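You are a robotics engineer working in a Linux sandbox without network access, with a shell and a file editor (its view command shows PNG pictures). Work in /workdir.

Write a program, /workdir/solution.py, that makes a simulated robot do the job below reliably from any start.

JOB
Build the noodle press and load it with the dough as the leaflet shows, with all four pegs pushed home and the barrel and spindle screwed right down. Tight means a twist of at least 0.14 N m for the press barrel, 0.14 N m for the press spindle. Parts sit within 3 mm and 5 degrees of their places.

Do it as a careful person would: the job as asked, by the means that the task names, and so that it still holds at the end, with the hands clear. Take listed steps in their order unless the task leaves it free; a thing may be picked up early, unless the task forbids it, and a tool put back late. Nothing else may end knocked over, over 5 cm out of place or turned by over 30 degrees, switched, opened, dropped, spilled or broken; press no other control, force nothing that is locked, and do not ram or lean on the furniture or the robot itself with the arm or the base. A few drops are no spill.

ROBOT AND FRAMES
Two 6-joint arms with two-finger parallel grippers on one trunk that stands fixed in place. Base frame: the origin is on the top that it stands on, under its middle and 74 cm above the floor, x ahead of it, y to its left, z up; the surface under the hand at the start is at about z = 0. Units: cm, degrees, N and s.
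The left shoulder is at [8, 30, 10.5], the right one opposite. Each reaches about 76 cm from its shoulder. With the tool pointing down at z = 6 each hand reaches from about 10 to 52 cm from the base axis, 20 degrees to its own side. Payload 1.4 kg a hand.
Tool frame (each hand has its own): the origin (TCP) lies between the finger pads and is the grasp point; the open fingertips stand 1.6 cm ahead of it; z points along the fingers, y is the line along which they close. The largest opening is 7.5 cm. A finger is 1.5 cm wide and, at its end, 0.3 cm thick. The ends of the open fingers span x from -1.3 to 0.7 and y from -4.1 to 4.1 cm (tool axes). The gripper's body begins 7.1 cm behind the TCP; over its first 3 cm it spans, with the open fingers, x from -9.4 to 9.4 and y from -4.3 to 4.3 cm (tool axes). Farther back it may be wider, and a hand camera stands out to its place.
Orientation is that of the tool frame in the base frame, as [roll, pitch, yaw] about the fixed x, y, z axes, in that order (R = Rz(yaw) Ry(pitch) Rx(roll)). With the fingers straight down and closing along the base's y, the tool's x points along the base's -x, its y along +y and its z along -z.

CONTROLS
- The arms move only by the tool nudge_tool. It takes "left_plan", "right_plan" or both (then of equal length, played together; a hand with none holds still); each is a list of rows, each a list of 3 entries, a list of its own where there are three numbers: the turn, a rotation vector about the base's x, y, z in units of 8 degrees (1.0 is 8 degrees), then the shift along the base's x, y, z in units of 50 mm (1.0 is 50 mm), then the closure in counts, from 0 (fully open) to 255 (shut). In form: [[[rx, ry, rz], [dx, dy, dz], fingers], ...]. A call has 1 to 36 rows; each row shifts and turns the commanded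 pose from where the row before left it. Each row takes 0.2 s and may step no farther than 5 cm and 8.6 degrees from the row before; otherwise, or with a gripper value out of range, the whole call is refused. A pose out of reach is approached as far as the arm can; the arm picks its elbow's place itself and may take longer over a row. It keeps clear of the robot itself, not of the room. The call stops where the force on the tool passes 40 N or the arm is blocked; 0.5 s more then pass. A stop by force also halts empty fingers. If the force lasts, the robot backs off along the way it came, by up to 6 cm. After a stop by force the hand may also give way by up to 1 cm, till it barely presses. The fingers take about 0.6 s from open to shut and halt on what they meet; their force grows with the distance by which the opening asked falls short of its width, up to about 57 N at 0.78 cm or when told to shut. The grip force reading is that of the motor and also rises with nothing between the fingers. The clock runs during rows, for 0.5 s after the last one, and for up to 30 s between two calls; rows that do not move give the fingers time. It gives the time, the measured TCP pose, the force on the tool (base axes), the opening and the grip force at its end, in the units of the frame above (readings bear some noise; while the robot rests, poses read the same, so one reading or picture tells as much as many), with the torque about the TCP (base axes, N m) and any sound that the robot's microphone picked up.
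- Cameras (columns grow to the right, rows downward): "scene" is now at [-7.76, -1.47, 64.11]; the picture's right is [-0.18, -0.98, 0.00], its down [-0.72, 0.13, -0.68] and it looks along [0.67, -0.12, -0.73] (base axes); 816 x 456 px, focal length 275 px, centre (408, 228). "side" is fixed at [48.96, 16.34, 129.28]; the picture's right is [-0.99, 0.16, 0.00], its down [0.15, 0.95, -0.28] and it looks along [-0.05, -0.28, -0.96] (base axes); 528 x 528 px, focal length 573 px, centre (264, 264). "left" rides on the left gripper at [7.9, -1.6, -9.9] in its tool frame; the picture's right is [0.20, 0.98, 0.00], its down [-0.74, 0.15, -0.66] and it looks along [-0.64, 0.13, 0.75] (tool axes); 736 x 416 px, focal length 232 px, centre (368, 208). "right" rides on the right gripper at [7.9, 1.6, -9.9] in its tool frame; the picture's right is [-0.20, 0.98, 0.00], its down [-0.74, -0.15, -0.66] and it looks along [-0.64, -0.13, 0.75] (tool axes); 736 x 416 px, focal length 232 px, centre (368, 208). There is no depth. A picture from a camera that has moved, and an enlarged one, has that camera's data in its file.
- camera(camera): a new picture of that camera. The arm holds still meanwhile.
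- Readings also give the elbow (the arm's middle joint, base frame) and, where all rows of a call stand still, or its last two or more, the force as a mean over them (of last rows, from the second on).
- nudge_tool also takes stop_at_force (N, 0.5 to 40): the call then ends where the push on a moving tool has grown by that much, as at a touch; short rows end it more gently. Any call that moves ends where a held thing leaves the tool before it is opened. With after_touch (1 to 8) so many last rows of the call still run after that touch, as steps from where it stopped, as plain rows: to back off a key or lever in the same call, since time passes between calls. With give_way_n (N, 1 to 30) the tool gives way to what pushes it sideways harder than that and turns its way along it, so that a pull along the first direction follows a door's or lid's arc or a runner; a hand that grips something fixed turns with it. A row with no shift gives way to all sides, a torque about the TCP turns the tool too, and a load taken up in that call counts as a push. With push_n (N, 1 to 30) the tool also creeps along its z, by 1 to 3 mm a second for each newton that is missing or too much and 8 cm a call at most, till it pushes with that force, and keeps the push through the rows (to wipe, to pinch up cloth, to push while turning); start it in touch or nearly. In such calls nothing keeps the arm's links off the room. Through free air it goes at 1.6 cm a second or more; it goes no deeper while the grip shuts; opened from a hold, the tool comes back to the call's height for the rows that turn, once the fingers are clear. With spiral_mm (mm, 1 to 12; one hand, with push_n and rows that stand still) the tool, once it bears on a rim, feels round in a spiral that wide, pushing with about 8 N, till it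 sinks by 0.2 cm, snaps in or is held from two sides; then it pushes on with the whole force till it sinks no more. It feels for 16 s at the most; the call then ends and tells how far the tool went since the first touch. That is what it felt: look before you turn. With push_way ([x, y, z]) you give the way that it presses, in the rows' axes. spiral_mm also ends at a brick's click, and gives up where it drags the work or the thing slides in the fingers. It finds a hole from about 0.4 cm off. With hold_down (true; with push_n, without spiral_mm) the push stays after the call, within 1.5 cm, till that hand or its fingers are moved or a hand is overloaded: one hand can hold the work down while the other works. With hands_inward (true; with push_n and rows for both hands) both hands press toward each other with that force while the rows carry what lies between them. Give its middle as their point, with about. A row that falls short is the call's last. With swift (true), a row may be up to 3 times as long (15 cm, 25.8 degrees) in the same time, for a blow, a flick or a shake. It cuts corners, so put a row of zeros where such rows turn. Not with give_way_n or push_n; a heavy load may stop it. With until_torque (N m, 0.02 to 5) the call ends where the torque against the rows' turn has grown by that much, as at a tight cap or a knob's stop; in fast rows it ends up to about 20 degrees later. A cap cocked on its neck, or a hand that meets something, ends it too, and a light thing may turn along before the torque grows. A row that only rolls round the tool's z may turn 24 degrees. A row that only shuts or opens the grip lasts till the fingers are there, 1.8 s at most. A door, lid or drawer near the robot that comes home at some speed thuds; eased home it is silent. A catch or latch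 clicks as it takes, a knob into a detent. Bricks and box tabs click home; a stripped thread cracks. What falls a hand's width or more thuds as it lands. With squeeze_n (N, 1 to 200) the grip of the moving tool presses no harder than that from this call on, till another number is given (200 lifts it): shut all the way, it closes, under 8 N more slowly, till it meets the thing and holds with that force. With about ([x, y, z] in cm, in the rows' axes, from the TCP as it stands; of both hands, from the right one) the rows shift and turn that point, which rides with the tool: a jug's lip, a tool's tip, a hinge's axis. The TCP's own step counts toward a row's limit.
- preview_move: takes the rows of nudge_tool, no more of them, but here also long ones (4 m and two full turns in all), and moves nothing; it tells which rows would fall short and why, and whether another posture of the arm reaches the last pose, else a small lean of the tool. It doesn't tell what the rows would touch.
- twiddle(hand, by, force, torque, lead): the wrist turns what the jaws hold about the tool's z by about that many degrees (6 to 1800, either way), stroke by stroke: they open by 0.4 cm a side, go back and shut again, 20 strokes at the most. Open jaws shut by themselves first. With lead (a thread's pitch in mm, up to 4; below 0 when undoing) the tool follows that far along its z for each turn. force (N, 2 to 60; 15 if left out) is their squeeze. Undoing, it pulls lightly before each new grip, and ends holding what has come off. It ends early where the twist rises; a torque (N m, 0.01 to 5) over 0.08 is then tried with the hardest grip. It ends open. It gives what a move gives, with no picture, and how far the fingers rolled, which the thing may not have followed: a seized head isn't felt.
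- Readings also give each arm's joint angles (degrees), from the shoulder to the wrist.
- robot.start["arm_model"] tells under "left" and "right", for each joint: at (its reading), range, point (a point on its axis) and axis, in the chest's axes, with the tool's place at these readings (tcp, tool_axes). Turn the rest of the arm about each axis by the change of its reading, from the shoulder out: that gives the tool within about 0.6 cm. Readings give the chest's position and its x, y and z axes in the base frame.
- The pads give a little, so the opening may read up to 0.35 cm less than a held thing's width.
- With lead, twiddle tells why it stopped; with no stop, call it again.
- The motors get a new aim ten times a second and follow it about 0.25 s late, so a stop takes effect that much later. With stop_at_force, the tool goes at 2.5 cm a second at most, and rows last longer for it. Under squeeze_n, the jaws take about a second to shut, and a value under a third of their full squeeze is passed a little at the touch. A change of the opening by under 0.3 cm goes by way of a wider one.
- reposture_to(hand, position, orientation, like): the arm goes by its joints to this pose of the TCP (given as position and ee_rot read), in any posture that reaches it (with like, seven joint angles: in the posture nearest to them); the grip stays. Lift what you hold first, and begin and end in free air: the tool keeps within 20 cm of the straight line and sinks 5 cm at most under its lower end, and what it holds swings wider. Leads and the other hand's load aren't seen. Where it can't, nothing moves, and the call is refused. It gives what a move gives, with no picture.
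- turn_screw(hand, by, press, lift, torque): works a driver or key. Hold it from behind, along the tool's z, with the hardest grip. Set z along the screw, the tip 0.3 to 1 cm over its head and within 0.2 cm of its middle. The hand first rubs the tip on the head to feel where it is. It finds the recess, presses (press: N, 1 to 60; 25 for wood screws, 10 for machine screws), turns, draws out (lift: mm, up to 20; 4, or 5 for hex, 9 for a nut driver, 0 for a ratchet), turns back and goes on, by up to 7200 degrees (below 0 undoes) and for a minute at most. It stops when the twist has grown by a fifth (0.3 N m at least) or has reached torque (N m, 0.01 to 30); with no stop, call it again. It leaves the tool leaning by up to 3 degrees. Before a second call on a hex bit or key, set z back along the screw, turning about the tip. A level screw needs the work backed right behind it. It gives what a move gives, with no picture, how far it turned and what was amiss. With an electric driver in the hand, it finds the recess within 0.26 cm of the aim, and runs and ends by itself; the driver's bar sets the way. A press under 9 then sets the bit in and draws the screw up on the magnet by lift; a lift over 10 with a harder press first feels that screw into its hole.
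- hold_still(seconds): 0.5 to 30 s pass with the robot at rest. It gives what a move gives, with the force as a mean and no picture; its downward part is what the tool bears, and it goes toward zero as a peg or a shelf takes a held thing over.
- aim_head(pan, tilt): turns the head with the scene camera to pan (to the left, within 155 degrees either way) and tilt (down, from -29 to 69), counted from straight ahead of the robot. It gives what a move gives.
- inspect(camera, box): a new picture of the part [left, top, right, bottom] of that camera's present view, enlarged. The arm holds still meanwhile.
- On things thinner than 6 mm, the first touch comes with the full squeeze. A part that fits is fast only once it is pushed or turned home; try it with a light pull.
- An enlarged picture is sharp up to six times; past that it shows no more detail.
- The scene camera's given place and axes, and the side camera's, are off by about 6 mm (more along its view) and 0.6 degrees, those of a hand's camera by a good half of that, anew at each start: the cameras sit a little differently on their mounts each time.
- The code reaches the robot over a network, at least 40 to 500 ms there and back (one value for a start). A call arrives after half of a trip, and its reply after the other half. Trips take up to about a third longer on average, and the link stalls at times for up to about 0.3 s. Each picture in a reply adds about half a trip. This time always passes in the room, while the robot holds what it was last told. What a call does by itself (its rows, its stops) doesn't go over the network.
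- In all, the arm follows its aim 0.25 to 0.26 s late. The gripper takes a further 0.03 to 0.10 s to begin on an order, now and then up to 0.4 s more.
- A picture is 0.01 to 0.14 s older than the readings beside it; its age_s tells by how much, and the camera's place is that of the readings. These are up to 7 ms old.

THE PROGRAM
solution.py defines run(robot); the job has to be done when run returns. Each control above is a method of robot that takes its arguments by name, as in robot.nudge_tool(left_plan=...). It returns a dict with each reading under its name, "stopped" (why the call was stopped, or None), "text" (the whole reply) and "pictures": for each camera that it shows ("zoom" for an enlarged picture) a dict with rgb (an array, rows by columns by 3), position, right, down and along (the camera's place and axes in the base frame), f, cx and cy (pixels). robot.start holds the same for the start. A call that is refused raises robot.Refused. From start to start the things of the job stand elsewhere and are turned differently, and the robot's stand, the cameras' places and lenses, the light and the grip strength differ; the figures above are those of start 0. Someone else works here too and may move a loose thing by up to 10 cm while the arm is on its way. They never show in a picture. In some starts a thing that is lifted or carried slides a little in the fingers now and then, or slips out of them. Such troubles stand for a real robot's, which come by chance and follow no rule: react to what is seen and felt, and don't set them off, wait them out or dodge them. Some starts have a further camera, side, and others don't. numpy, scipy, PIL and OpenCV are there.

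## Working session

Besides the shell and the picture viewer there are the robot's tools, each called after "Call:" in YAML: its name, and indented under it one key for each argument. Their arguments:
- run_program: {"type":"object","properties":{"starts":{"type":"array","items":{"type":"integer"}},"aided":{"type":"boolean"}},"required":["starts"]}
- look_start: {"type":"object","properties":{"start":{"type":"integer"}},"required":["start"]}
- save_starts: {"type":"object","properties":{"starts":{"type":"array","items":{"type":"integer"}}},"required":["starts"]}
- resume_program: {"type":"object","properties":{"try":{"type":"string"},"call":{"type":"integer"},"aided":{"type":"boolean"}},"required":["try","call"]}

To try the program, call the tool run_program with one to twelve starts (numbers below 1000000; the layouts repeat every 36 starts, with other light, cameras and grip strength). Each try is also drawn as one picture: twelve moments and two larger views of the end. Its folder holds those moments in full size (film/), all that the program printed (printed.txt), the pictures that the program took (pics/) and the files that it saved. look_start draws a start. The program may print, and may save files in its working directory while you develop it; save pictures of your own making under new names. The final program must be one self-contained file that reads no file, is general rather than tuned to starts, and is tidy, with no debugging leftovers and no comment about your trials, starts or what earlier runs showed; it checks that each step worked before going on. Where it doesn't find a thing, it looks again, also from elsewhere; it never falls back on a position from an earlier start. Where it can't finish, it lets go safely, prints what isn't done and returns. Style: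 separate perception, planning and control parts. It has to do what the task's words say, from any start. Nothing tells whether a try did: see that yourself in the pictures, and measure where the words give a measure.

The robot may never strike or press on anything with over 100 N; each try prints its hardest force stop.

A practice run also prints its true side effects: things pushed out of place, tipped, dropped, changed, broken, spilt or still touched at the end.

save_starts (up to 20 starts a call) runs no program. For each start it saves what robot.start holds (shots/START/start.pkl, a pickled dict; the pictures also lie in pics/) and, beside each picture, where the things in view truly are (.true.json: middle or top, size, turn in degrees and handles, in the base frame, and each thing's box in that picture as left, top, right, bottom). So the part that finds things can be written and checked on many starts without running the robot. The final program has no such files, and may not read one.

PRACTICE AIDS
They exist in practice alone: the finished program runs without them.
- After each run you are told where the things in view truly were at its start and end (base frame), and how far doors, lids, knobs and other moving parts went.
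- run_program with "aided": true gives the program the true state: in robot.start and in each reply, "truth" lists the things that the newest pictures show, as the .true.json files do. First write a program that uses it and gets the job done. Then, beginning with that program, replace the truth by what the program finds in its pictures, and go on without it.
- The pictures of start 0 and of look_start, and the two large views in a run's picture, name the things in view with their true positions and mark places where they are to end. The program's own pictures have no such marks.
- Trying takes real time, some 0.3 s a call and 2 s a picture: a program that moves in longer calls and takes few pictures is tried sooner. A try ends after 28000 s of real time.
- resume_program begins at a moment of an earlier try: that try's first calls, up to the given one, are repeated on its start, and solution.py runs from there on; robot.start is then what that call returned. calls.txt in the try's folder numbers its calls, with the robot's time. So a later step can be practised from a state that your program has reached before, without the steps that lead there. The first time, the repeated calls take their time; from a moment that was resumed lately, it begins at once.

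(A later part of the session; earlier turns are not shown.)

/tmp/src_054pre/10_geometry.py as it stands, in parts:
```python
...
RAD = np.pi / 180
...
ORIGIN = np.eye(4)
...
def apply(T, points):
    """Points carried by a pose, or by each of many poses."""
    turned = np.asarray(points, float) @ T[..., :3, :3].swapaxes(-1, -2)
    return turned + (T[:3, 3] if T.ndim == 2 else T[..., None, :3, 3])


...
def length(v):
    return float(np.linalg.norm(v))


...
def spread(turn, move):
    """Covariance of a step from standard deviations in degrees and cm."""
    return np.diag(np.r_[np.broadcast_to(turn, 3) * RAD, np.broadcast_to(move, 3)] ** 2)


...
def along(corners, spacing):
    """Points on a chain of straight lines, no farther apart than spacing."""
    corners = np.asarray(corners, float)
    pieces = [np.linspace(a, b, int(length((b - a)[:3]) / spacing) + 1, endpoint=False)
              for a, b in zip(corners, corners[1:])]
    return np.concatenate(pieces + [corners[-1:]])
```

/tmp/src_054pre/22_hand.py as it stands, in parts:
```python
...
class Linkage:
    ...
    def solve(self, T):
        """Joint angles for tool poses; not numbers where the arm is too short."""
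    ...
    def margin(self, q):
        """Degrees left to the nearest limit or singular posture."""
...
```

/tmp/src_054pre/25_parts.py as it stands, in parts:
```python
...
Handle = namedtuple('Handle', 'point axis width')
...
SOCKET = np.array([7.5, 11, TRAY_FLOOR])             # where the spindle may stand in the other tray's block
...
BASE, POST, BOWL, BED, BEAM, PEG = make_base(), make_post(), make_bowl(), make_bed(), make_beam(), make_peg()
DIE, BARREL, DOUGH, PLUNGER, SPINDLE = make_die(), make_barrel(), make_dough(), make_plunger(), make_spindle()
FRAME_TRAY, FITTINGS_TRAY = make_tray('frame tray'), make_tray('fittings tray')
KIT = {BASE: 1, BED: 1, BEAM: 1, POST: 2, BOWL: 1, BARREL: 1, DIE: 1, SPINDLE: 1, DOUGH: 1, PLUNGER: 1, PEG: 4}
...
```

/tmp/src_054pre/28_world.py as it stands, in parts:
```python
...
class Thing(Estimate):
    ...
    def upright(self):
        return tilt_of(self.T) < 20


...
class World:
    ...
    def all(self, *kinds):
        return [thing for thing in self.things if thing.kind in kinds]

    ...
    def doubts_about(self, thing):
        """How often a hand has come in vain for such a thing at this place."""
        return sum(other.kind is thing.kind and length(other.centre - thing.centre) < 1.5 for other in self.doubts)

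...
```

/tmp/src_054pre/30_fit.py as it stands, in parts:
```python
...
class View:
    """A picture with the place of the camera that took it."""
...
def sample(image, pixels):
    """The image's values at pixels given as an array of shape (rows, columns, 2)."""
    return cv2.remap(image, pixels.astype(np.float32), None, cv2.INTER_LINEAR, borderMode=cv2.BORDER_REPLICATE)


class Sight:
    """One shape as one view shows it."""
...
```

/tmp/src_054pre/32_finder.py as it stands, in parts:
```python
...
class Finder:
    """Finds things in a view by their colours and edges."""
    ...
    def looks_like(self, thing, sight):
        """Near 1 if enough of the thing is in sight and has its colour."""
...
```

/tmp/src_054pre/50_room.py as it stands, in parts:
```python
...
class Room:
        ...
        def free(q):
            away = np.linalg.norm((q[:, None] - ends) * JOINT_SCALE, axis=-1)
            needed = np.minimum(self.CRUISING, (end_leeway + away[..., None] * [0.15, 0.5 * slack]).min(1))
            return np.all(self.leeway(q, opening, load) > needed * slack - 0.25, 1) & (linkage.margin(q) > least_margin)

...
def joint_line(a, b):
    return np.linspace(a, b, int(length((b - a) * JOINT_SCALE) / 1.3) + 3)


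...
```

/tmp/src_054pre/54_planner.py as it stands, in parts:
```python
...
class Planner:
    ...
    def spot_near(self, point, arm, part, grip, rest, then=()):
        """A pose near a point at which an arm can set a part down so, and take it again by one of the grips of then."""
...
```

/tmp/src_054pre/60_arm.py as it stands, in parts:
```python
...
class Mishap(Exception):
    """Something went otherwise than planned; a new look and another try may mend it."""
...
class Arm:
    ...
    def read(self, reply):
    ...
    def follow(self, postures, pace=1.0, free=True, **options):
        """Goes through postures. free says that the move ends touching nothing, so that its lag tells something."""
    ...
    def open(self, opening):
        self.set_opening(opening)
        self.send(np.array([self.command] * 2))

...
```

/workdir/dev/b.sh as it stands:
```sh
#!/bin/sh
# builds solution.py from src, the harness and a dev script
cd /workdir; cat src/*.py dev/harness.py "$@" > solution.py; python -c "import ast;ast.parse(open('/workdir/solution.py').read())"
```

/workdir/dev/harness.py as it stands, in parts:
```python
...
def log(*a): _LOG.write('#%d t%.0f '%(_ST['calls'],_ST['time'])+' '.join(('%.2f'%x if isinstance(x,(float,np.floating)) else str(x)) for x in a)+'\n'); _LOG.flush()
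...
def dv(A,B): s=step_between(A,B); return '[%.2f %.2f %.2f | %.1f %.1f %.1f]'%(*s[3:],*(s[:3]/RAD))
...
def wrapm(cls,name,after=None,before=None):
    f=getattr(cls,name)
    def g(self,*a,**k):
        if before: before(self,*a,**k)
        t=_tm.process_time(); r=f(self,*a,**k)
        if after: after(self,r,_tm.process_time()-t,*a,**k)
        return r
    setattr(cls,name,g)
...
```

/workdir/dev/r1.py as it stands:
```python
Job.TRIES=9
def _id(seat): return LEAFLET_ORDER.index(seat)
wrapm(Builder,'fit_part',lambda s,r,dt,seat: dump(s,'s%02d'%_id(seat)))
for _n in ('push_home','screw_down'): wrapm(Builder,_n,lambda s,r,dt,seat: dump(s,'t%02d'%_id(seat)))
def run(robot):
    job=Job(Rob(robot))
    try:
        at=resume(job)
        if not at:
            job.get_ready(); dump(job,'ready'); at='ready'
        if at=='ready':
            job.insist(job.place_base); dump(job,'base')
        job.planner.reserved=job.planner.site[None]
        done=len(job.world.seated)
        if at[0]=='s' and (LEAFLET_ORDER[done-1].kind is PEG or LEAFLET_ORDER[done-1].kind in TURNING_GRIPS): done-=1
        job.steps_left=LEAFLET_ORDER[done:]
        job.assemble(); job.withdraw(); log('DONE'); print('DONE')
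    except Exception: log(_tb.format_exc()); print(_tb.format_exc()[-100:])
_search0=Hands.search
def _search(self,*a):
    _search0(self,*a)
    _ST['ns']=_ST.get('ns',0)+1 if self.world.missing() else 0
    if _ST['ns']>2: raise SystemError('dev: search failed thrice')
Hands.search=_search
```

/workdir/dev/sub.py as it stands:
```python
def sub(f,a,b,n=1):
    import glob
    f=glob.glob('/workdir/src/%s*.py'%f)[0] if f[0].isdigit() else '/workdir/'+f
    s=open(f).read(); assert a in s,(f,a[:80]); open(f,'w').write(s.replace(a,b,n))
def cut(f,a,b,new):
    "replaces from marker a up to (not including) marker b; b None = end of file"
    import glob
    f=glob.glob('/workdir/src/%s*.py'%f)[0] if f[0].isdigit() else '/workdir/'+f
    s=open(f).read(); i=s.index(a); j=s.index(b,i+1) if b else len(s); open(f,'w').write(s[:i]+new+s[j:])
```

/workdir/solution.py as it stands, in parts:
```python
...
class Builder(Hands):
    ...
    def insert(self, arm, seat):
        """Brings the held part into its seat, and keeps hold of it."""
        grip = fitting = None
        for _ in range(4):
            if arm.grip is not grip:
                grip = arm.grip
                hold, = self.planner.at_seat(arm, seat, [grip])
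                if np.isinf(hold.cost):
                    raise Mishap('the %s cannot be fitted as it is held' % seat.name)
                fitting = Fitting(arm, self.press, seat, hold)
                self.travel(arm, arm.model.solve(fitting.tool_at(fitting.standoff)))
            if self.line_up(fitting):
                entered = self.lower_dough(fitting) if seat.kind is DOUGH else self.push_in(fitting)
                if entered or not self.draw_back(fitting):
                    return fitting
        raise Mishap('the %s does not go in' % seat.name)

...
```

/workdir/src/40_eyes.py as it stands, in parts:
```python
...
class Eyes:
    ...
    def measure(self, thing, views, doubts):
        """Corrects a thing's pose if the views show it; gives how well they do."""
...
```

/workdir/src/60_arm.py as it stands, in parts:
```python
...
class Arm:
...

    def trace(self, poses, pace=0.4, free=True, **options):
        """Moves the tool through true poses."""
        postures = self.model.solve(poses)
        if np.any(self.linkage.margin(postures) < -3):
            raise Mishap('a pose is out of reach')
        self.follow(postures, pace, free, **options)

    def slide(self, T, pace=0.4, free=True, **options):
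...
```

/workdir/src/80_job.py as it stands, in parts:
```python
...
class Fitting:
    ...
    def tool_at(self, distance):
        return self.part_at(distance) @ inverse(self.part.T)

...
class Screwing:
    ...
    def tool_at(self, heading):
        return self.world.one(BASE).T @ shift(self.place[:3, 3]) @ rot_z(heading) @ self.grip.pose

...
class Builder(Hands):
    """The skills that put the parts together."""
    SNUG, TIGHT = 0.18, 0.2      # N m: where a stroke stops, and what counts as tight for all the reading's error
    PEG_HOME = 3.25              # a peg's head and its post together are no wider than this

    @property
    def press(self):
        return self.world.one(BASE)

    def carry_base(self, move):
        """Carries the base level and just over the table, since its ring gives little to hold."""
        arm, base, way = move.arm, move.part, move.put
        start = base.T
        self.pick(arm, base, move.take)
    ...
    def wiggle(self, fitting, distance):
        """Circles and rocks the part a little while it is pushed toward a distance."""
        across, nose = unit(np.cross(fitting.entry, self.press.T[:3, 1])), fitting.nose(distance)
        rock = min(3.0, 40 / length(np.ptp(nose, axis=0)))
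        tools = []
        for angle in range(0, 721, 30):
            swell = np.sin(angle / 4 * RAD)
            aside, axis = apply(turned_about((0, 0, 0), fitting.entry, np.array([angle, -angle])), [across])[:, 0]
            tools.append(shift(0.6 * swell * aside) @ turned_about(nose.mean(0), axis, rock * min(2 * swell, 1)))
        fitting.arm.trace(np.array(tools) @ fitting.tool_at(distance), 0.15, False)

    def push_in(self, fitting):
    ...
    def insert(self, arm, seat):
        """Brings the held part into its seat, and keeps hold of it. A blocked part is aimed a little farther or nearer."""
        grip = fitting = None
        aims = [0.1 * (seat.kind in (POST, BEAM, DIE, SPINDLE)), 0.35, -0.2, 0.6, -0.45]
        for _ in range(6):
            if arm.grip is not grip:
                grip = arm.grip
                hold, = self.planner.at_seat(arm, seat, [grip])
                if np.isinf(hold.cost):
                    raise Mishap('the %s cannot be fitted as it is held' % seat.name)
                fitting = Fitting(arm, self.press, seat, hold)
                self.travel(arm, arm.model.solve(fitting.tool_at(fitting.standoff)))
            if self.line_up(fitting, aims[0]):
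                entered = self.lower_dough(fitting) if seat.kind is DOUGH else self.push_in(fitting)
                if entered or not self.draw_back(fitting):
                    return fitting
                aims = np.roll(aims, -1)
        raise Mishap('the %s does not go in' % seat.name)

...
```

```bash
cd /workdir; cat > /tmp/e2.py <<'EOF'
exec(open('/workdir/dev/sub.py').read())
sub('80','''        aims = [0.1 * (seat.kind in (POST, BEAM, DIE, SPINDLE)), 0.35, -0.2, 0.6, -0.45]
''','''        aims = np.multiply(self.AIMS, seat.kind in (POST, BED, DIE, BEAM, SPINDLE))
''')
sub('80','''    PEG_HOME = 3.25              # a peg's head and its post together are no wider than this
''','''    PEG_HOME = 3.25              # a peg's head and its post together are no wider than this
    AIMS = 0.1, 0.35, -0.2, 0.6, -0.45      # cm beyond where a narrow seat seems to be, try after try
''')
sub('80','''"""Brings the held part into its seat, and keeps hold of it. A blocked part is aimed a little farther or nearer."""''','''"""Brings the held part into its seat, and keeps hold of it."""''')
sub('80','''        fitting.arm.trace(np.array(tools) @ fitting.tool_at(distance), 0.15, False)
''','''        tools = np.array(tools) @ fitting.tool_at(distance)
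        if fitting.arm.reaches(tools).any():
            fitting.arm.trace(tools[fitting.arm.reaches(tools)], 0.15, False)
''')
sub('60','''        postures = self.model.solve(poses)
        if np.any(self.linkage.margin(postures) < -3):
            raise Mishap('a pose is out of reach')
        self.follow(postures, pace, free, **options)
''','''        if not self.reaches(poses).all():
            raise Mishap('a pose is out of reach')
        self.follow(self.model.solve(poses), pace, free, **options)
''')
sub('60','''    def trace(self, poses''','''    def reaches(self, poses):
        return self.linkage.margin(self.model.solve(poses)) >= -3

    def trace(self, poses''')
EOF
python /tmp/e2.py; sed -n 120,140p src/22_hand.py; cat >> dev/harness.py <<'EOF'
wrapm(Eyes,'rate_from_head',lambda s,r,dt,arm,poses: log('  HEADRATE',arm.held.kind.name,[(round(q,2),dv(arm.taken,T)) for q,T in sorted(zip(r,poses),key=lambda x:-x[0])[:3]],'first %.2f %.2f'%(r[0],r[1]),'cpu %.1f'%dt))
EOF
dev/b.sh dev/r1.py; awk 'length>120 {print FILENAME": "FNR": "length}' src/*.py
```

```text
    def margin(self, q):
        """Degrees left to the nearest limit or singular posture."""
        lean = np.cumsum(q[..., 1:4], -1) * RAD
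        out = (2 + self.UPPER_ARM * np.sin(lean[..., 0]) + self.WRIST * np.sin(lean[..., 2])
               + length(self.FOREARM) * np.sin(lean[..., 1] - self.CROOK * RAD))
        free = np.minimum(q - self.LOW, self.HIGH - q).min(-1)
        free = np.min([free, q[..., 2] - self.CROOK - 10, 2 * (out - 9), 84 - abs(q[..., 4] - 90)], 0)
        return np.nan_to_num(free, nan=-99.0)

    def gravity(self, q, load):
        """About the torque (N m) of the arm's weight and of a load (N) at each joint."""
        directions, points, tool = self.axes(q)
        tip = tool[..., :3, 3]
        weights = [(1, points[..., 1:3, :].mean(-2), 12.8), (2, points[..., 2:4, :].mean(-2), 9.8),
                   (3, points[..., 3:5, :].mean(-2), 4.4), (4, points[..., 4, :], 3.9),
                   (5, tip - 9 * tool[..., :3, 2], 6.4), (5, tip, load)]
        torque = np.zeros(points.shape[:-1])
        for joint, centre, weight in weights:
            lever = np.cross(centre[..., None, :] - points, -UP * weight) / 100
            torque[..., :joint + 1] += np.sum(lever * directions, -1)[..., :joint + 1]
        return torque
src/25_parts.py: 200: 124
src/28_world.py: 102: 123
src/30_fit.py: 91: 121
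src/30_fit.py: 149: 122
src/32_finder.py: 95: 124
src/32_finder.py: 190: 121
src/40_eyes.py: 309: 121
src/40_eyes.py: 315: 121
src/50_room.py: 36: 121
src/50_room.py: 215: 121
src/54_planner.py: 237: 121
src/60_arm.py: 157: 121
src/70_skills.py: 166: 121
```

```bash
cd /workdir; awk 'length>120 {print FILENAME": "FNR": "$0}' src/*.py; cat src/10_geometry.py | head -60
```

```text
src/25_parts.py: 200:     return Kind('die', shape, 'brass', 0, grips, [], [rot_y(180)], [Handle((0, 0, 0.9), None, 3.9)], weight=1.0, squeeze=30)
src/28_world.py: 102:         known = [thing.kind for thing in self.things if not self.doubts_about(thing)] + [seat.kind for seat in self.seated]
src/30_fit.py: 91:             maps.append(np.pad(cv2.GaussianBlur(strength, (0, 0), 0.8) - 0.6 * cv2.GaussianBlur(strength, (0, 0), 4), 1))
src/30_fit.py: 149:         values = sum(sample(image, line + k * max(step, 1.5) * self.along[:, None]) / (3 * View.FINE) for k in (-1, 0, 1))
src/32_finder.py: 95:             yaws = np.arange(0, kind.period if rest is ORIGIN else 360, pace) if kind in KIT else np.arange(-130, -50, pace)
src/32_finder.py: 190:                    if thing.kind is SPINDLE and thing.upright() and length(apply(tray.T, SOCKET) - thing.T[:3, 3]) < 1.5]
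src/40_eyes.py: 309:         self.measure(press, views, [spread((0.15, 0.15, 0.8), (0.2, 0.2, 0.06)), spread((0.2, 0.2, 2), (0.5, 0.5, 0.1))])
src/40_eyes.py: 315:             quality *= Finder(views[0], self.world).looks_like(part, Sight(views[0], None, None, [(press.shape, press)]))
src/50_room.py: 36:     gaps = np.min([np.linalg.norm(np.maximum(from_feet, 0), axis=-1) - 3.7, np.linalg.norm(from_shoulder, axis=-1) - 4.5,
src/50_room.py: 215:             at = next((k for k in range(len(fine) - 1, at + 1, -1) if free(joint_line(fine[at], fine[k])).all()), at + 1)
src/54_planner.py: 237:                 spot = self.spot_near(arm.linkage.foot * [1, 0.9, 0] + 28 * X, arm, part, move.take.grip, move.put, then)
src/60_arm.py: 157:         counts = np.maximum(np.linalg.norm(steps[:, 3:], axis=1) / 4.9, np.linalg.norm(steps[:, :3], axis=1) / RAD / 8.4)
src/70_skills.py: 166:             raise Mishap('the fingers shut to %.1f cm on the %s' % (gripped, kind.name), part if gripped < 0.4 else None)
"""Builds the noodle press of the leaflet and loads it with the dough.

The file has these parts: geometry, models, perception, planning, control, and the job.
Units are cm, degrees and N; a pose is a 4 x 4 matrix in the robot's base frame.
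"""
import copy
import itertools
import re
from collections import namedtuple

import cv2
import numpy as np
from scipy.spatial import ConvexHull
from scipy.spatial.transform import Rotation

# ======================================================================
# Geometry
# ======================================================================

RAD = np.pi / 180
UP = np.array([0.0, 0.0, 1.0])
ORIGIN = np.eye(4)


def _turn_about(axis, degrees):
    i, j = (axis + 1) % 3, (axis + 2) % 3
    angle = np.asarray(degrees, float) * RAD
    T = np.zeros(angle.shape + (4, 4))
    T[..., axis, axis] = T[..., 3, 3] = 1
    T[..., i, i] = T[..., j, j] = np.cos(angle)
    T[..., j, i] = np.sin(angle)
    T[..., i, j] = -T[..., j, i]
    return T


def rot_x(degrees):
    return _turn_about(0, degrees)


def rot_y(degrees):
    return _turn_about(1, degrees)


def rot_z(degrees):
    return _turn_about(2, degrees)


def shift(x, y=None, z=None):
    """The pose that only shifts: by three numbers, a vector, or an array of vectors."""
    vector = np.asarray(x if y is None else (x, y, z), float)
    T = np.tile(ORIGIN, vector.shape[:-1] + (1, 1))
    T[..., :3, 3] = vector
    return T


def inverse(T):
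    out = np.zeros_like(T)
    out[..., :3, :3] = T[..., :3, :3].swapaxes(-1, -2)
    out[..., :3, 3:] = -out[..., :3, :3] @ T[..., :3, 3:]
    out[..., 3, 3] = 1
```

```bash
cd /workdir; sed -n 99,104p src/28_world.py; sed -n 90,98p src/32_finder.py; sed -n 186,192p src/32_finder.py; sed -n 33,38p src/50_room.py; sed -n 211,218p src/50_room.py; sed -n 232,240p src/54_planner.py
```

```text
    def missing(self):
        """How many parts of each kind are neither surely on the table nor in the press."""
        known = [thing.kind for thing in self.things if not self.doubts_about(thing)] + [seat.kind for seat in self.seated]
        return {kind: count - known.count(kind) for kind, count in KIT.items() if count > known.count(kind)}

        if kind.period == 0 and abs(rest[2, 2]) > 0.9:
            sight_lines = spots - view.eye
            poses = shift(spots) @ rot_z(np.arctan2(sight_lines[:, 1], sight_lines[:, 0]) / RAD) @ rest
        else:
            pace = min(15.0, 1.5 * step / (size[:2].max() / 2) / RAD)
            yaws = np.arange(0, kind.period if rest is ORIGIN else 360, pace) if kind in KIT else np.arange(-130, -50, pace)
            poses = (shift(spots)[:, None] @ rot_z(yaws) @ rest).reshape(-1, 4, 4)
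        colour = np.concatenate([self.colours.match(kind.colour, apply(some, kind.core)).mean(1)
                                 for some in np.array_split(poses, len(poses) // 5000 + 1)])
    def clashes(self, thing):
        """Whether a thing would be off the table, inside another, or only another's picture."""
        core, eye = apply(thing.T, thing.kind.core), self.view.eye
        holders = [tray for tray in self.world.all(FITTINGS_TRAY)
                   if thing.kind is SPINDLE and thing.upright() and length(apply(tray.T, SOCKET) - thing.T[:3, 3]) < 1.5]
        for shape, T in self.world.bodies(holders):
            roughly_known = shape in (LEAFLET, FIXTURES)
    from_feet = np.min([np.abs(centres - [6, y, 0]) for y in (-30, 30)], 0) - [0, 6.9, 4.5]
    from_shoulder = centres - apply(frames[1], [(0, 0, 0)]) + 0.6 * UP
    from_upper_arm = np.abs(apply(inverse(frames[1]), centres) - 13 * UP) - 13 * UP
    gaps = np.min([np.linalg.norm(np.maximum(from_feet, 0), axis=-1) - 3.7, np.linalg.norm(from_shoulder, axis=-1) - 4.5,
                   np.linalg.norm(np.maximum(from_upper_arm, 0), axis=-1) - 3.8], 0)
    return (gaps - [1.6, 1.5, 4.9, 1.6, 1.5, 4.9, 2.2]).min(1)
    for _ in range(2):
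        fine, way = np.concatenate([joint_line(a, b)[:-1:4] for a, b in zip(way, way[1:])] + [way[-1:]]), way[:1]
        at, way = 0, list(way)
        while at < len(fine) - 1:
            at = next((k for k in range(len(fine) - 1, at + 1, -1) if free(joint_line(fine[at], fine[k])).all()), at + 1)
            way.append(fine[at])
        way.reverse()
    return np.array(way)
                   for take in self.all_takes(arm, part) for cost, rest in part.kind.hanging(take.grip)[:4]]
        for move in sorted(options, key=lambda move: move.cost)[:24]:
            arm, lies = move.arm, part.kind.falls_to(move.put)[0] > max(tilt_of(part.T) - 30, 0)
            then = part.kind.righting_grips(move.put) if lies else []
            if then or not lies:
                spot = self.spot_near(arm.linkage.foot * [1, 0.9, 0] + 28 * X, arm, part, move.take.grip, move.put, then)
                if spot is not None:
                    return move._replace(put=spot)
        return Move(np.inf, None, part, None, None)
```

```bash
cd /workdir; cat > /tmp/e3.py <<'EOF'
exec(open('/workdir/dev/sub.py').read())
sub('25',"[Handle((0, 0, 0.9), None, 3.9)], weight=1.0, squeeze=30)","[Handle((0, 0, 0.9), None, 3.9)],\n                weight=1.0, squeeze=30)")
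sub('28',"        known = [thing.kind for thing in self.things if not self.doubts_about(thing)] + [seat.kind for seat in self.seated]\n",
"        known = [thing.kind for thing in self.things if not self.doubts_about(thing)]\n        known += [seat.kind for seat in self.seated]\n")
sub('30',"            maps.append(np.pad(cv2.GaussianBlur(strength, (0, 0), 0.8) - 0.6 * cv2.GaussianBlur(strength, (0, 0), 4), 1))\n",
"            own, around = (cv2.GaussianBlur(strength, (0, 0), blur) for blur in (0.8, 4))\n            maps.append(np.pad(own - 0.6 * around, 1))\n")
sub('30',"        values = sum(sample(image, line + k * max(step, 1.5) * self.along[:, None]) / (3 * View.FINE) for k in (-1, 0, 1))\n",
"        aside = max(step, 1.5) * self.along[:, None]\n        values = sum(sample(image, line + k * aside) / (3 * View.FINE) for k in (-1, 0, 1))\n")
sub('32',"            yaws = np.arange(0, kind.period if rest is ORIGIN else 360, pace) if kind in KIT else np.arange(-130, -50, pace)\n",
"            span = (0, kind.period if rest is ORIGIN else 360) if kind in KIT else (-130, -50)\n            yaws = np.arange(*span, pace)\n")
sub('32',"""        holders = [tray for tray in self.world.all(FITTINGS_TRAY)
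                   if thing.kind is SPINDLE and thing.upright() and length(apply(tray.T, SOCKET) - thing.T[:3, 3]) < 1.5]
""","""        holders = [tray for tray in self.world.all(FITTINGS_TRAY) if thing.kind is SPINDLE and thing.upright()
                   and length(apply(tray.T, SOCKET) - thing.T[:3, 3]) < 1.5]
""")
sub('40',"        self.measure(press, views, [spread((0.15, 0.15, 0.8), (0.2, 0.2, 0.06)), spread((0.2, 0.2, 2), (0.5, 0.5, 0.1))])\n",
"        self.measure(press, views, [spread((0.15, 0.15, 0.8), (0.2, 0.2, 0.06)),\n                                    spread((0.2, 0.2, 2), (0.5, 0.5, 0.1))])\n")
sub('40',"            quality *= Finder(views[0], self.world).looks_like(part, Sight(views[0], None, None, [(press.shape, press)]))\n",
"            past_press = Sight(views[0], None, None, [(press.shape, press)])\n            quality *= Finder(views[0], self.world).looks_like(part, past_press)\n")
sub('50',"np.min([np.linalg.norm(np.maximum(from_feet, 0), axis=-1) - 3.7, np.linalg.norm(from_shoulder, axis=-1) - 4.5,\n","np.min([np.linalg.norm(np.maximum(from_feet, 0), axis=-1) - 3.7,\n                   np.linalg.norm(from_shoulder, axis=-1) - 4.5,\n")
sub('50',"            at = next((k for k in range(len(fine) - 1, at + 1, -1) if free(joint_line(fine[at], fine[k])).all()), at + 1)\n",
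"            farthest_first = range(len(fine) - 1, at + 1, -1)\n            at = next((k for k in farthest_first if free(joint_line(fine[at], fine[k])).all()), at + 1)\n")
sub('54',"                spot = self.spot_near(arm.linkage.foot * [1, 0.9, 0] + 28 * X, arm, part, move.take.grip, move.put, then)\n",
"                before_arm = arm.linkage.foot * [1, 0.9, 0] + 28 * X\n                spot = self.spot_near(before_arm, arm, part, move.take.grip, move.put, then)\n")
sub('60',"        counts = np.maximum(np.linalg.norm(steps[:, 3:], axis=1) / 4.9, np.linalg.norm(steps[:, :3], axis=1) / RAD / 8.4)\n",
"        turns, shifts = np.linalg.norm(steps.reshape(-1, 2, 3), axis=2).T\n        counts = np.maximum(shifts / 4.9, turns / RAD / 8.4)\n")
sub('70',"""            raise Mishap('the fingers shut to %.1f cm on the %s' % (gripped, kind.name), part if gripped < 0.4 else None)
""","""            suspect = part if gripped < 0.4 else None
            raise Mishap('the fingers shut to %.1f cm on the %s' % (gripped, kind.name), suspect)
""")
EOF
python /tmp/e3.py; awk 'length>120 {print FILENAME": "FNR": "$0}' src/*.py; dev/b.sh dev/r1.py
```

```text
(no output)
```

Call:
run_program:
  starts: [47,61,55,41,44,46,48,51]

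```text
start 47: the program ran to its end; ended at 1508 s after 755 calls; force stops 0; side effects: none; picture: runs/054_start47/film.png
truly, at the start (base frame, cm): press base middle [33.2, 16.3, 1.6], turned -178.0 degrees; press post middle [46.4, 60.6, 13.3], turned -86.0 degrees; press post middle [47.0, 51.6, 13.3], turned -86.0 degrees; steel bowl middle [46.7, -7.0, 2.7], turned -90.0 degrees; press bed middle [30.6, 58.6, 1.8], turned 28.0 degrees; noodle die middle [12.9, -2.6, 0.8], turned -116.0 degrees; rice dough middle [38.3, -32.3, 1.4], turned -169.0 degrees; press plunger middle [30.3, -2.9, 2.9], turned 129.0 degrees; press beam middle [34.0, 31.7, 1.0], turned -4.0 degrees; press peg middle [28.7, -12.8, 1.4], turned -90.0 degrees; press peg middle [26.7, -20.9, 1.4], turned 144.0 degrees; press peg middle [22.9, -10.9, 1.4], turned -136.0 degrees; press peg middle [9.1, -15.2, 0.9], turned -133.0 degrees; press barrel middle [34.3, -15.7, 3.6], turned 42.0 degrees; press spindle middle [44.3, -30.5, 3.9], turned 95.0 degrees; fittings tray middle [37.2, -12.5, 1.6], turned -90.0 degrees
truly, at the end (base frame, cm): press base middle [34.6, 15.3, 1.6], turned 109.0 degrees; press post middle [32.0, 22.9, 13.4], turned -71.0 degrees; press post middle [37.3, 7.7, 13.4], turned -71.0 degrees; steel bowl middle [34.6, 15.2, 5.0], turned -45.0 degrees; press bed middle [34.7, 15.3, 10.1], turned -71.0 degrees; noodle die middle [34.7, 15.3, 11.6], turned -10.0 degrees; rice dough middle [34.5, 15.1, 13.7], turned 174.0 degrees; press plunger middle [34.6, 15.3, 17.5], turned 170.0 degrees; press beam middle [34.6, 15.3, 22.4], turned -71.0 degrees; press peg middle [37.3, 7.7, 11.5], turned 109.0 degrees; press peg middle [37.3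, 7.7, 24.3], turned 109.0 degrees; press peg middle [32.0, 22.9, 24.3], turned -71.0 degrees; press peg middle [32.0, 22.9, 11.5], turned -71.0 degrees; press barrel middle [34.7, 15.3, 13.7], turned 114.0 degrees; press spindle middle [34.6, 15.3, 24.2], turned 113.0 degrees; red napkin middle [23.2, -60.8, 1.7], its own corners [[16.4, -52.9, 0.1], [16.1, -68.2, 0.1], [29.9, -65.7, 0.1], [28.1, -51.9, 0.3]], 28% lying open
DONE

start 61: the program ran to its end; ended at 1830 s after 876 calls; force stops 0; side effects: none; picture: runs/054_start61/film.png
truly, at the start (base frame, cm): press base middle [20.9, 0.0, 1.6], turned 169.0 degrees; press post middle [45.8, 31.3, 13.3], turned -99.0 degrees; press post middle [44.4, 22.4, 13.3], turned -99.0 degrees; steel bowl middle [46.7, -34.4, 2.7], turned -90.0 degrees; press bed middle [60.4, 3.2, 1.3], turned 151.0 degrees; noodle die middle [41.6, 5.8, 0.8], turned 142.0 degrees; rice dough middle [45.1, -59.1, 1.4], turned 105.0 degrees; press plunger middle [48.1, -14.8, 2.4], turned 127.0 degrees; press beam middle [29.2, 25.1, 1.5], turned 27.0 degrees; press peg middle [31.9, -47.5, 1.4], turned 66.0 degrees; press peg middle [37.4, -54.9, 0.9], turned 51.0 degrees; press peg middle [23.7, -37.8, 1.4], turned -90.0 degrees; press peg middle [31.2, -57.5, 0.9], turned 138.0 degrees; press barrel middle [38.9, -43.9, 3.6], turned 154.0 degrees; press spindle middle [50.1, -51.6, 3.9], turned 31.0 degrees; frame tray middle [34.2, 28.6, 1.4], turned -99.0 degrees
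truly, at the end (base frame, cm): press base middle [32.1, -0.3, 1.6], turned 100.0 degrees; press post middle [30.8, 7.6, 13.4], turned -81.0 degrees; press post middle [33.4, -8.2, 13.4], turned -81.0 degrees; steel bowl middle [32.0, -0.4, 5.0], turned 12.0 degrees; press bed middle [32.1, -0.3, 10.1], turned 99.0 degrees; noodle die middle [32.0, -0.3, 11.6], turned -125.0 degrees; rice dough middle [31.9, -0.2, 13.7], turned 163.0 degrees; press plunger middle [32.0, -0.3, 17.5], turned 135.0 degrees; press beam middle [32.1, -0.3, 22.4], turned -81.0 degrees; press peg middle [33.4, -8.3, 24.3], turned 99.0 degrees; press peg middle [33.4, -8.3, 11.5], turned 99.0 degrees; press peg middle [30.8, 7.6, 11.5], turned -81.0 degrees; press peg middle [30.8, 7.6, 24.3], turned -80.0 degrees; press barrel middle [32.1, -0.3, 13.7], turned 146.0 degrees; press spindle middle [32.1, -0.3, 24.2], turned 97.0 degrees; fittings tray middle [37.2, -37.5, 1.6], turned -90.0 degrees
DONE

start 55: the program ran to its end; ended at 1507 s after 771 calls; force stops 0; side effects: none; picture: runs/054_start55/film.png
truly, at the start (base frame, cm): press base middle [47.9, 13.3, 1.6], turned -17.0 degrees; press post middle [46.3, 43.1, 13.3], turned -101.0 degrees; press post middle [44.7, 34.3, 13.3], turned -101.0 degrees; steel bowl middle [43.7, -5.0, 2.2], turned 173.0 degrees; press bed middle [19.7, -1.6, 1.3], turned -27.0 degrees; noodle die middle [32.0, -17.7, 1.3], turned 103.0 degrees; rice dough middle [35.7, -36.0, 1.9], turned -90.0 degrees; press plunger middle [40.0, -47.5, 2.4], turned 88.0 degrees; press beam middle [27.3, 42.1, 1.5], turned -101.0 degrees; press peg middle [28.7, -27.8, 1.4], turned -90.0 degrees; press peg middle [29.7, -38.4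, 1.4], turned -156.0 degrees; press peg middle [4.8, -16.4, 0.9], turned 57.0 degrees; press peg middle [32.8, -44.8, 0.9], turned -105.0 degrees; press barrel middle [33.8, -26.8, 3.6], turned 162.0 degrees; press spindle middle [42.7, -37.9, 4.4], turned -156.0 degrees; fittings tray middle [37.2, -27.5, 1.6], turned -90.0 degrees
truly, at the end (base frame, cm): press base middle [31.0, 0.2, 1.6], turned 80.0 degrees; press post middle [32.4, 8.1, 13.4], turned -101.0 degrees; press post middle [29.5, -7.6, 13.4], turned -101.0 degrees; steel bowl middle [31.0, 0.2, 5.0], turned -122.0 degrees; press bed middle [30.9, 0.3, 10.1], turned 79.0 degrees; noodle die middle [31.0, 0.3, 11.6], turned 27.0 degrees; rice dough middle [30.8, 0.2, 13.7], turned -136.0 degrees; press plunger middle [30.8, 0.3, 17.5], turned 78.0 degrees; press beam middle [31.0, 0.2, 22.4], turned 79.0 degrees; press peg middle [32.5, 8.1, 24.3], turned -101.0 degrees; press peg middle [32.5, 8.2, 11.5], turned -101.0 degrees; press peg middle [29.5, -7.6, 24.3], turned 79.0 degrees; press peg middle [29.4, -7.7, 11.5], turned 79.0 degrees; press barrel middle [30.9, 0.3, 13.7], turned -146.0 degrees; press spindle middle [31.0, 0.2, 24.2], turned -101.0 degrees; frame tray middle [34.7, 40.7, 1.4], turned -101.0 degrees
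DONE

start 41: the program ran to its end; ended at 1960 s after 886 calls; force stops 0; side effects: none; picture: runs/054_start41/film.png
truly, at the start (base frame, cm): press base middle [32.8, 12.5, 1.6], turned 124.0 degrees; press post middle [52.2, 52.2, 13.3], turned -96.0 degrees; press post middle [51.2, 43.3, 13.3], turned -96.0 degrees; steel bowl middle [46.7, -12.0, 2.7], turned -90.0 degrees; press bed middle [42.3, 48.8, 1.8], turned -96.0 degrees; noodle die middle [57.8, 18.2, 0.8], turned 78.0 degrees; rice dough middle [31.1, -34.5, 1.4], turned 87.0 degrees; press plunger middle [15.1, 6.8, 2.4], turned 98.0 degrees; press beam middle [33.3, 49.8, 1.5], turned -96.0 degrees; press peg middle [28.3, -12.6, 1.4], turned 167.0 degrees; press peg middle [28.7, -23.7, 1.4], turned 90.0 degrees; press peg middle [11.4, -12.3, 0.9], turned 77.0 degrees; press peg middle [23.8, -23.5, 1.4], turned -103.0 degrees; press barrel middle [35.7, -17.5, 3.6], turned -90.0 degrees; press spindle middle [42.3, -32.9, 3.9], turned -111.0 degrees; fittings tray middle [37.2, -17.5, 1.6], turned -90.0 degrees
truly, at the end (base frame, cm): press base middle [34.0, 10.2, 1.6], turned 103.0 degrees; press post middle [32.2, 18.0, 13.4], turned -77.0 degrees; press post middle [35.8, 2.4, 13.4], turned -77.0 degrees; steel bowl middle [33.9, 10.2, 5.0], turned -32.0 degrees; press bed middle [34.0, 10.2, 10.1], turned -77.0 degrees; rice dough middle [34.2, 10.4, 13.7], turned 178.0 degrees; press plunger middle [34.0, 10.3, 17.5], turned -129.0 degrees; press beam middle [34.0, 10.2, 22.4], turned 103.0 degrees; press peg middle [35.8, 2.4, 24.3], turned 103.0 degrees; press peg middle [35.8, 2.3, 11.5], turned 103.0 degrees; press peg middle [32.2, 18.1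, 24.3], turned -77.0 degrees; press peg middle [32.2, 18.2, 11.5], turned -76.0 degrees; press barrel middle [34.0, 10.2, 13.7], turned -159.0 degrees; press spindle middle [34.0, 10.2, 24.2], turned -77.0 degrees; frame tray middle [40.8, 49.0, 1.4], turned -96.0 degrees; red napkin middle [23.2, -65.8, 1.7], its own corners [[16.4, -57.9, 0.1], [16.1, -73.2, 0.1], [29.9, -70.7, 0.1], [28.1, -56.9, 0.3]], 28% lying open
DONE

start 44: the program ran to its end; ended at 1364 s after 705 calls; force stops 0; side effects: none; picture: runs/054_start44/film.png
truly, at the start (base frame, cm): press base middle [45.4, 24.8, 1.6], turned -140.0 degrees; press post middle [48.7, 56.5, 13.3], turned -97.0 degrees; press post middle [47.6, 47.5, 13.3], turned -97.0 degrees; steel bowl middle [23.3, 11.7, 2.2], turned 127.0 degrees; press bed middle [38.8, 53.2, 1.8], turned -97.0 degrees; noodle die middle [39.2, -4.5, 1.3], turned 57.0 degrees; rice dough middle [30.7, -21.0, 1.9], turned -90.0 degrees; press plunger middle [36.7, 6.4, 2.4], turned -148.0 degrees; press beam middle [27.6, 54.4, 1.5], turned 82.0 degrees; press peg middle [24.3, -18.1, 1.4], turned -17.0 degrees; press peg middle [31.3, -32.5, 0.9], turned -39.0 degrees; press peg middle [18.7, -12.8, 1.4], turned -90.0 degrees; press peg middle [23.6, -32.3, 0.9], turned -113.0 degrees; press barrel middle [30.7, -12.5, 3.6], turned -90.0 degrees; press spindle middle [39.9, -21.6, 4.4], turned -40.0 degrees; fittings tray middle [32.2, -12.5, 1.6], turned -90.0 degrees
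truly, at the end (base frame, cm): press base middle [37.7, 14.5, 1.6], turned -74.0 degrees; press post middle [39.9, 6.9, 13.4], turned -74.0 degrees; press post middle [35.5, 22.3, 13.4], turned -74.0 degrees; steel bowl middle [37.7, 14.5, 5.0], turned 140.0 degrees; press bed middle [37.7, 14.5, 10.1], turned -74.0 degrees; noodle die middle [37.7, 14.5, 11.6], turned 63.0 degrees; rice dough middle [37.6, 14.5, 13.7], turned -15.0 degrees; press plunger middle [37.6, 14.6, 17.5], turned -109.0 degrees; press beam middle [37.7, 14.6, 22.4], turned -74.0 degrees; press peg middle [39.9, 6.8, 11.5], turned 105.0 degrees; press peg middle [39.9, 6.8, 24.3], turned 106.0 degrees; press peg middle [35.5, 22.3, 11.5], turned -74.0 degrees; press peg middle [35.6, 22.3, 24.3], turned -74.0 degrees; press barrel middle [37.7, 14.5, 13.7], turned -11.0 degrees; press spindle middle [37.7, 14.6, 24.2], turned -72.0 degrees; frame tray middle [37.3, 53.4, 1.4], turned -97.0 degrees
DONE

start 46: the program ran to its end; ended at 1618 s after 706 calls; force stops 0; side effects: none; picture: runs/054_start46/film.png
truly, at the start (base frame, cm): press base middle [58.8, 24.8, 1.6], turned -83.0 degrees; press post middle [47.6, 57.2, 13.3], turned -90.0 degrees; press post middle [47.7, 48.2, 13.3], turned -90.0 degrees; steel bowl middle [37.7, 5.6, 2.2], turned -27.0 degrees; press bed middle [38.2, 52.6, 1.8], turned -90.0 degrees; noodle die middle [11.7, -15.9, 0.8], turned 113.0 degrees; rice dough middle [38.3, -24.0, 1.9], turned 67.0 degrees; press plunger middle [43.1, 26.8, 2.4], turned -156.0 degrees; press beam middle [29.2, 52.5, 1.5], turned -90.0 degrees; press peg middle [28.7, -17.8, 1.4], turned -90.0 degrees; press peg middle [26.4, -29.2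, 1.4], turned -3.0 degrees; press peg middle [12.3, -7.4, 0.9], turned -160.0 degrees; press peg middle [23.3, -21.2, 1.4], turned 67.0 degrees; press barrel middle [35.7, -17.5, 3.6], turned -90.0 degrees; press spindle middle [37.6, -35.5, 3.9], turned -125.0 degrees; fittings tray middle [37.2, -17.5, 1.6], turned -90.0 degrees
truly, at the end (base frame, cm): press base middle [33.5, 10.4, 1.6], turned -77.0 degrees; press post middle [35.2, 2.6, 13.4], turned -78.0 degrees; press post middle [31.8, 18.2, 13.4], turned -78.0 degrees; steel bowl middle [33.5, 10.4, 5.0], turned -117.0 degrees; press bed middle [33.5, 10.4, 10.1], turned -78.0 degrees; noodle die middle [33.6, 10.4, 11.6], turned -161.0 degrees; rice dough middle [33.5, 10.4, 13.7], turned 111.0 degrees; press plunger middle [33.4, 10.3, 17.5], turned 101.0 degrees; press beam middle [33.5, 10.4, 22.4], turned 102.0 degrees; press peg middle [31.8, 18.3, 11.5], turned -79.0 degrees; press peg middle [31.8, 18.2, 24.3], turned -78.0 degrees; press peg middle [35.2, 2.4, 11.5], turned 104.0 degrees; press peg middle [35.2, 2.5, 24.3], turned 102.0 degrees; press barrel middle [33.5, 10.4, 13.7], turned -158.0 degrees; press spindle middle [33.5, 10.4, 24.2], turned -78.0 degrees; frame tray middle [36.7, 52.6, 1.4], turned -90.0 degrees
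DONE

start 48: the program ran to its end; ended at 1684 s after 711 calls; force stops 0; side effects: none; picture: runs/054_start48/film.png
truly, at the start (base frame, cm): press base middle [44.9, 0.8, 1.6], turned -121.0 degrees; press post middle [50.9, 34.4, 13.3], turned -94.0 degrees; press post middle [50.3, 25.4, 13.3], turned -94.0 degrees; steel bowl middle [45.5, -27.8, 2.7], turned -94.0 degrees; press bed middle [41.1, 30.5, 1.8], turned -94.0 degrees; noodle die middle [34.9, -32.2, 1.3], turned -62.0 degrees; rice dough middle [38.8, -59.5, 1.4], turned -24.0 degrees; press plunger middle [24.2, -7.0, 2.4], turned 73.0 degrees; press beam middle [32.1, 31.1, 1.5], turned -94.0 degrees; press peg middle [27.9, -37.6, 1.4], turned 98.0 degrees; press peg middle [27.4, -45.5, 1.4], turned 32.0 degrees; press peg middle [22.2, -35.8, 1.4], turned -88.0 degrees; press peg middle [9.5, -45.7, 0.9], turned -166.0 degrees; press barrel middle [35.4, -42.0, 3.6], turned -47.0 degrees; press spindle middle [46.4, -46.1, 4.4], turned 164.0 degrees; fittings tray middle [35.6, -35.0, 1.6], turned -88.0 degrees
truly, at the end (base frame, cm): press base middle [34.0, 0.1, 1.6], turned -81.0 degrees; press post middle [35.2, -7.8, 13.4], turned -81.0 degrees; press post middle [32.7, 8.1, 13.4], turned -81.0 degrees; steel bowl middle [33.9, 0.1, 5.0], turned -13.0 degrees; press bed middle [34.0, 0.2, 10.1], turned -81.0 degrees; noodle die middle [34.0, 0.1, 11.6], turned 15.0 degrees; rice dough middle [33.8, 0.1, 13.7], turned 35.0 degrees; press plunger middle [34.0, 0.1, 17.5], turned 94.0 degrees; press beam middle [34.0, 0.2, 22.4], turned 99.0 degrees; press peg middle [32.8, 8.1, 11.5], turned -81.0 degrees; press peg middle [35.3, -7.8, 24.3],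 turned 99.0 degrees; press peg middle [35.2, -7.9, 11.5], turned 99.0 degrees; press peg middle [32.7, 8.1, 24.3], turned -81.0 degrees; press barrel middle [34.0, 0.2, 13.7], turned 36.0 degrees; press spindle middle [34.0, 0.2, 24.2], turned -105.0 degrees; fittings tray middle [35.6, -35.0, 1.6], turned -88.0 degrees
DONE

start 51: the program ran to its end; ended at 1364 s after 709 calls; force stops 0; side effects: none; picture: runs/054_start51/film.png
truly, at the start (base frame, cm): press base middle [20.6, 11.5, 1.6], turned 162.0 degrees; press post middle [47.1, 44.7, 13.3], turned -97.0 degrees; press post middle [46.0, 35.7, 13.3], turned -97.0 degrees; steel bowl middle [46.7, -22.0, 2.7], turned -90.0 degrees; press bed middle [64.3, 44.7, 1.3], turned -88.0 degrees; noodle die middle [18.2, -6.9, 0.8], turned -52.0 degrees; rice dough middle [42.6, -45.4, 1.4], turned 77.0 degrees; press plunger middle [14.0, -19.1, 2.4], turned 155.0 degrees; press beam middle [28.2, 42.5, 1.5], turned -97.0 degrees; press peg middle [28.7, -27.8, 1.4], turned -90.0 degrees; press peg middle [33.4, -50.6, 0.9], turned 5.0 degrees; press peg middle [23.7, -27.8, 1.4], turned -90.0 degrees; press peg middle [23.7, -33.7, 1.4], turned 90.0 degrees; press barrel middle [35.7, -27.5, 3.6], turned -90.0 degrees; press spindle middle [50.3, -41.7, 3.9], turned 83.0 degrees; fittings tray middle [37.2, -27.5, 1.6], turned -90.0 degrees
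truly, at the end (base frame, cm): press base middle [35.1, 2.4, 1.6], turned 101.0 degrees; press post middle [36.6, -5.5, 13.4], turned -79.0 degrees; press post middle [33.5, 10.2, 13.4], turned -80.0 degrees; steel bowl middle [35.0, 2.3, 5.0], turned -26.0 degrees; press bed middle [35.0, 2.4, 10.1], turned -79.0 degrees; noodle die middle [35.1, 2.3, 11.6], turned -175.0 degrees; rice dough middle [35.0, 2.4, 13.7], turned 97.0 degrees; press plunger middle [35.0, 2.4, 17.5], turned -107.0 degrees; press beam middle [35.1, 2.4, 22.4], turned 101.0 degrees; press peg middle [33.5, 10.3, 11.5], turned -80.0 degrees; press peg middle [36.6, -5.6, 11.5], turned 101.0 degrees; press peg middle [33.6, 10.3, 24.3], turned -80.0 degrees; press peg middle [36.6, -5.5, 24.3], turned 101.0 degrees; press barrel middle [35.0, 2.4, 13.7], turned -136.0 degrees; press spindle middle [35.1, 2.4, 24.2], turned 100.0 degrees; frame tray middle [35.6, 41.6, 1.4], turned -97.0 degrees
DONE
```

```bash
cd /workdir; cp -r src /tmp/src_054; for r in runs/054_*; do echo $r; grep -E "MISHAP|HEADRATE|PUSHED.*False" $r/log.txt | cut -c1-260; done
```

```text
runs/054_start41
#92 t210  PUSHED second post False dist 2.30
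#102 t234  PUSHED second post False dist 2.31
#113 t255  PUSHED second post False dist 2.30
#124 t276  PUSHED second post False dist 2.32
#136 t300  PUSHED second post False dist 2.28
#147 t321  PUSHED second post False dist 2.31
#148 t323 MISHAP Mishap the second post does not go in insert < fit_part < do_step < insist
#189 t406  PUSHED second post False dist 2.06
#201 t434  PUSHED second post False dist 2.05
#211 t458  PUSHED second post False dist 2.13
#223 t481  PUSHED second post False dist 2.21
#235 t506  PUSHED second post False dist 2.20
#246 t527  PUSHED second post False dist 2.20
#247 t529 MISHAP Mishap the second post does not go in insert < fit_part < do_step < insist
#284 t602  PUSHED second post False dist 1.99
#294 t624  PUSHED second post False dist 1.99
runs/054_start44
runs/054_start46
#147 t333   HEADRATE bowl [(0.7, '[0.02 0.23 -0.02 | -0.9 -0.5 0.8]'), (0.69, '[0.59 0.06 0.78 | 1.0 0.4 -0.6]'), (0.69, '[1.16 0.04 0.83 | 0.7 2.2 -0.5]')] first 0.68 0.70 cpu 0.4
#404 t924 MISHAP Mishap the dough is not where it was approach < pick < make < take_for < fit_part < do_step < insist
runs/054_start47
#110 t231  PUSHED second post False dist 2.04
#121 t254  PUSHED second post False dist 2.00
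#156 t319   HEADRATE bowl [(0.0, '[-0.20 0.30 0.18 | -1.9 -0.5 2.2]'), (0.0, '[-0.21 0.30 0.18 | -1.9 -0.5 2.2]'), (0.0, '[-0.07 -0.20 0.73 | 0.6 -5.4 -0.6]')] first 0.00 0.00 cpu 0.2
runs/054_start48
runs/054_start51
#106 t222   HEADRATE bowl [(0.0, '[-0.10 0.27 0.19 | -1.7 -0.1 1.6]'), (0.0, '[-0.10 0.26 0.19 | -1.7 -0.1 1.6]'), (0.0, '[-0.31 -0.08 1.06 | -0.1 -5.7 0.1]')] first 0.00 0.00 cpu 0.2
#394 t759 MISHAP Mishap the dough is not where it was approach < pick < make < take_for < fit_part < do_step < insist
runs/054_start55
#130 t277   HEADRATE bowl [(0.77, '[-0.26 -0.27 -0.02 | 0.7 0.6 -3.6]'), (0.7, '[-0.21 -0.25 -0.05 | 1.7 0.3 -0.8]'), (0.68, '[0.18 0.02 0.15 | -1.5 -1.7 0.8]')] first 0.77 0.70 cpu 0.4
runs/054_start61
#69 t166  PUSHED first post False dist 2.19
#78 t185  PUSHED first post False dist 2.23
#90 t206  PUSHED first post False dist 2.17
#104 t232  PUSHED first post False dist 2.23
#118 t258  PUSHED first post False dist 2.14
#131 t282  PUSHED first post False dist 2.19
#132 t284 MISHAP Mishap the first post does not go in insert < fit_part < do_step < insist
#189 t404  PUSHED second post False dist 1.39
#204 t430  PUSHED second post False dist 1.97
```

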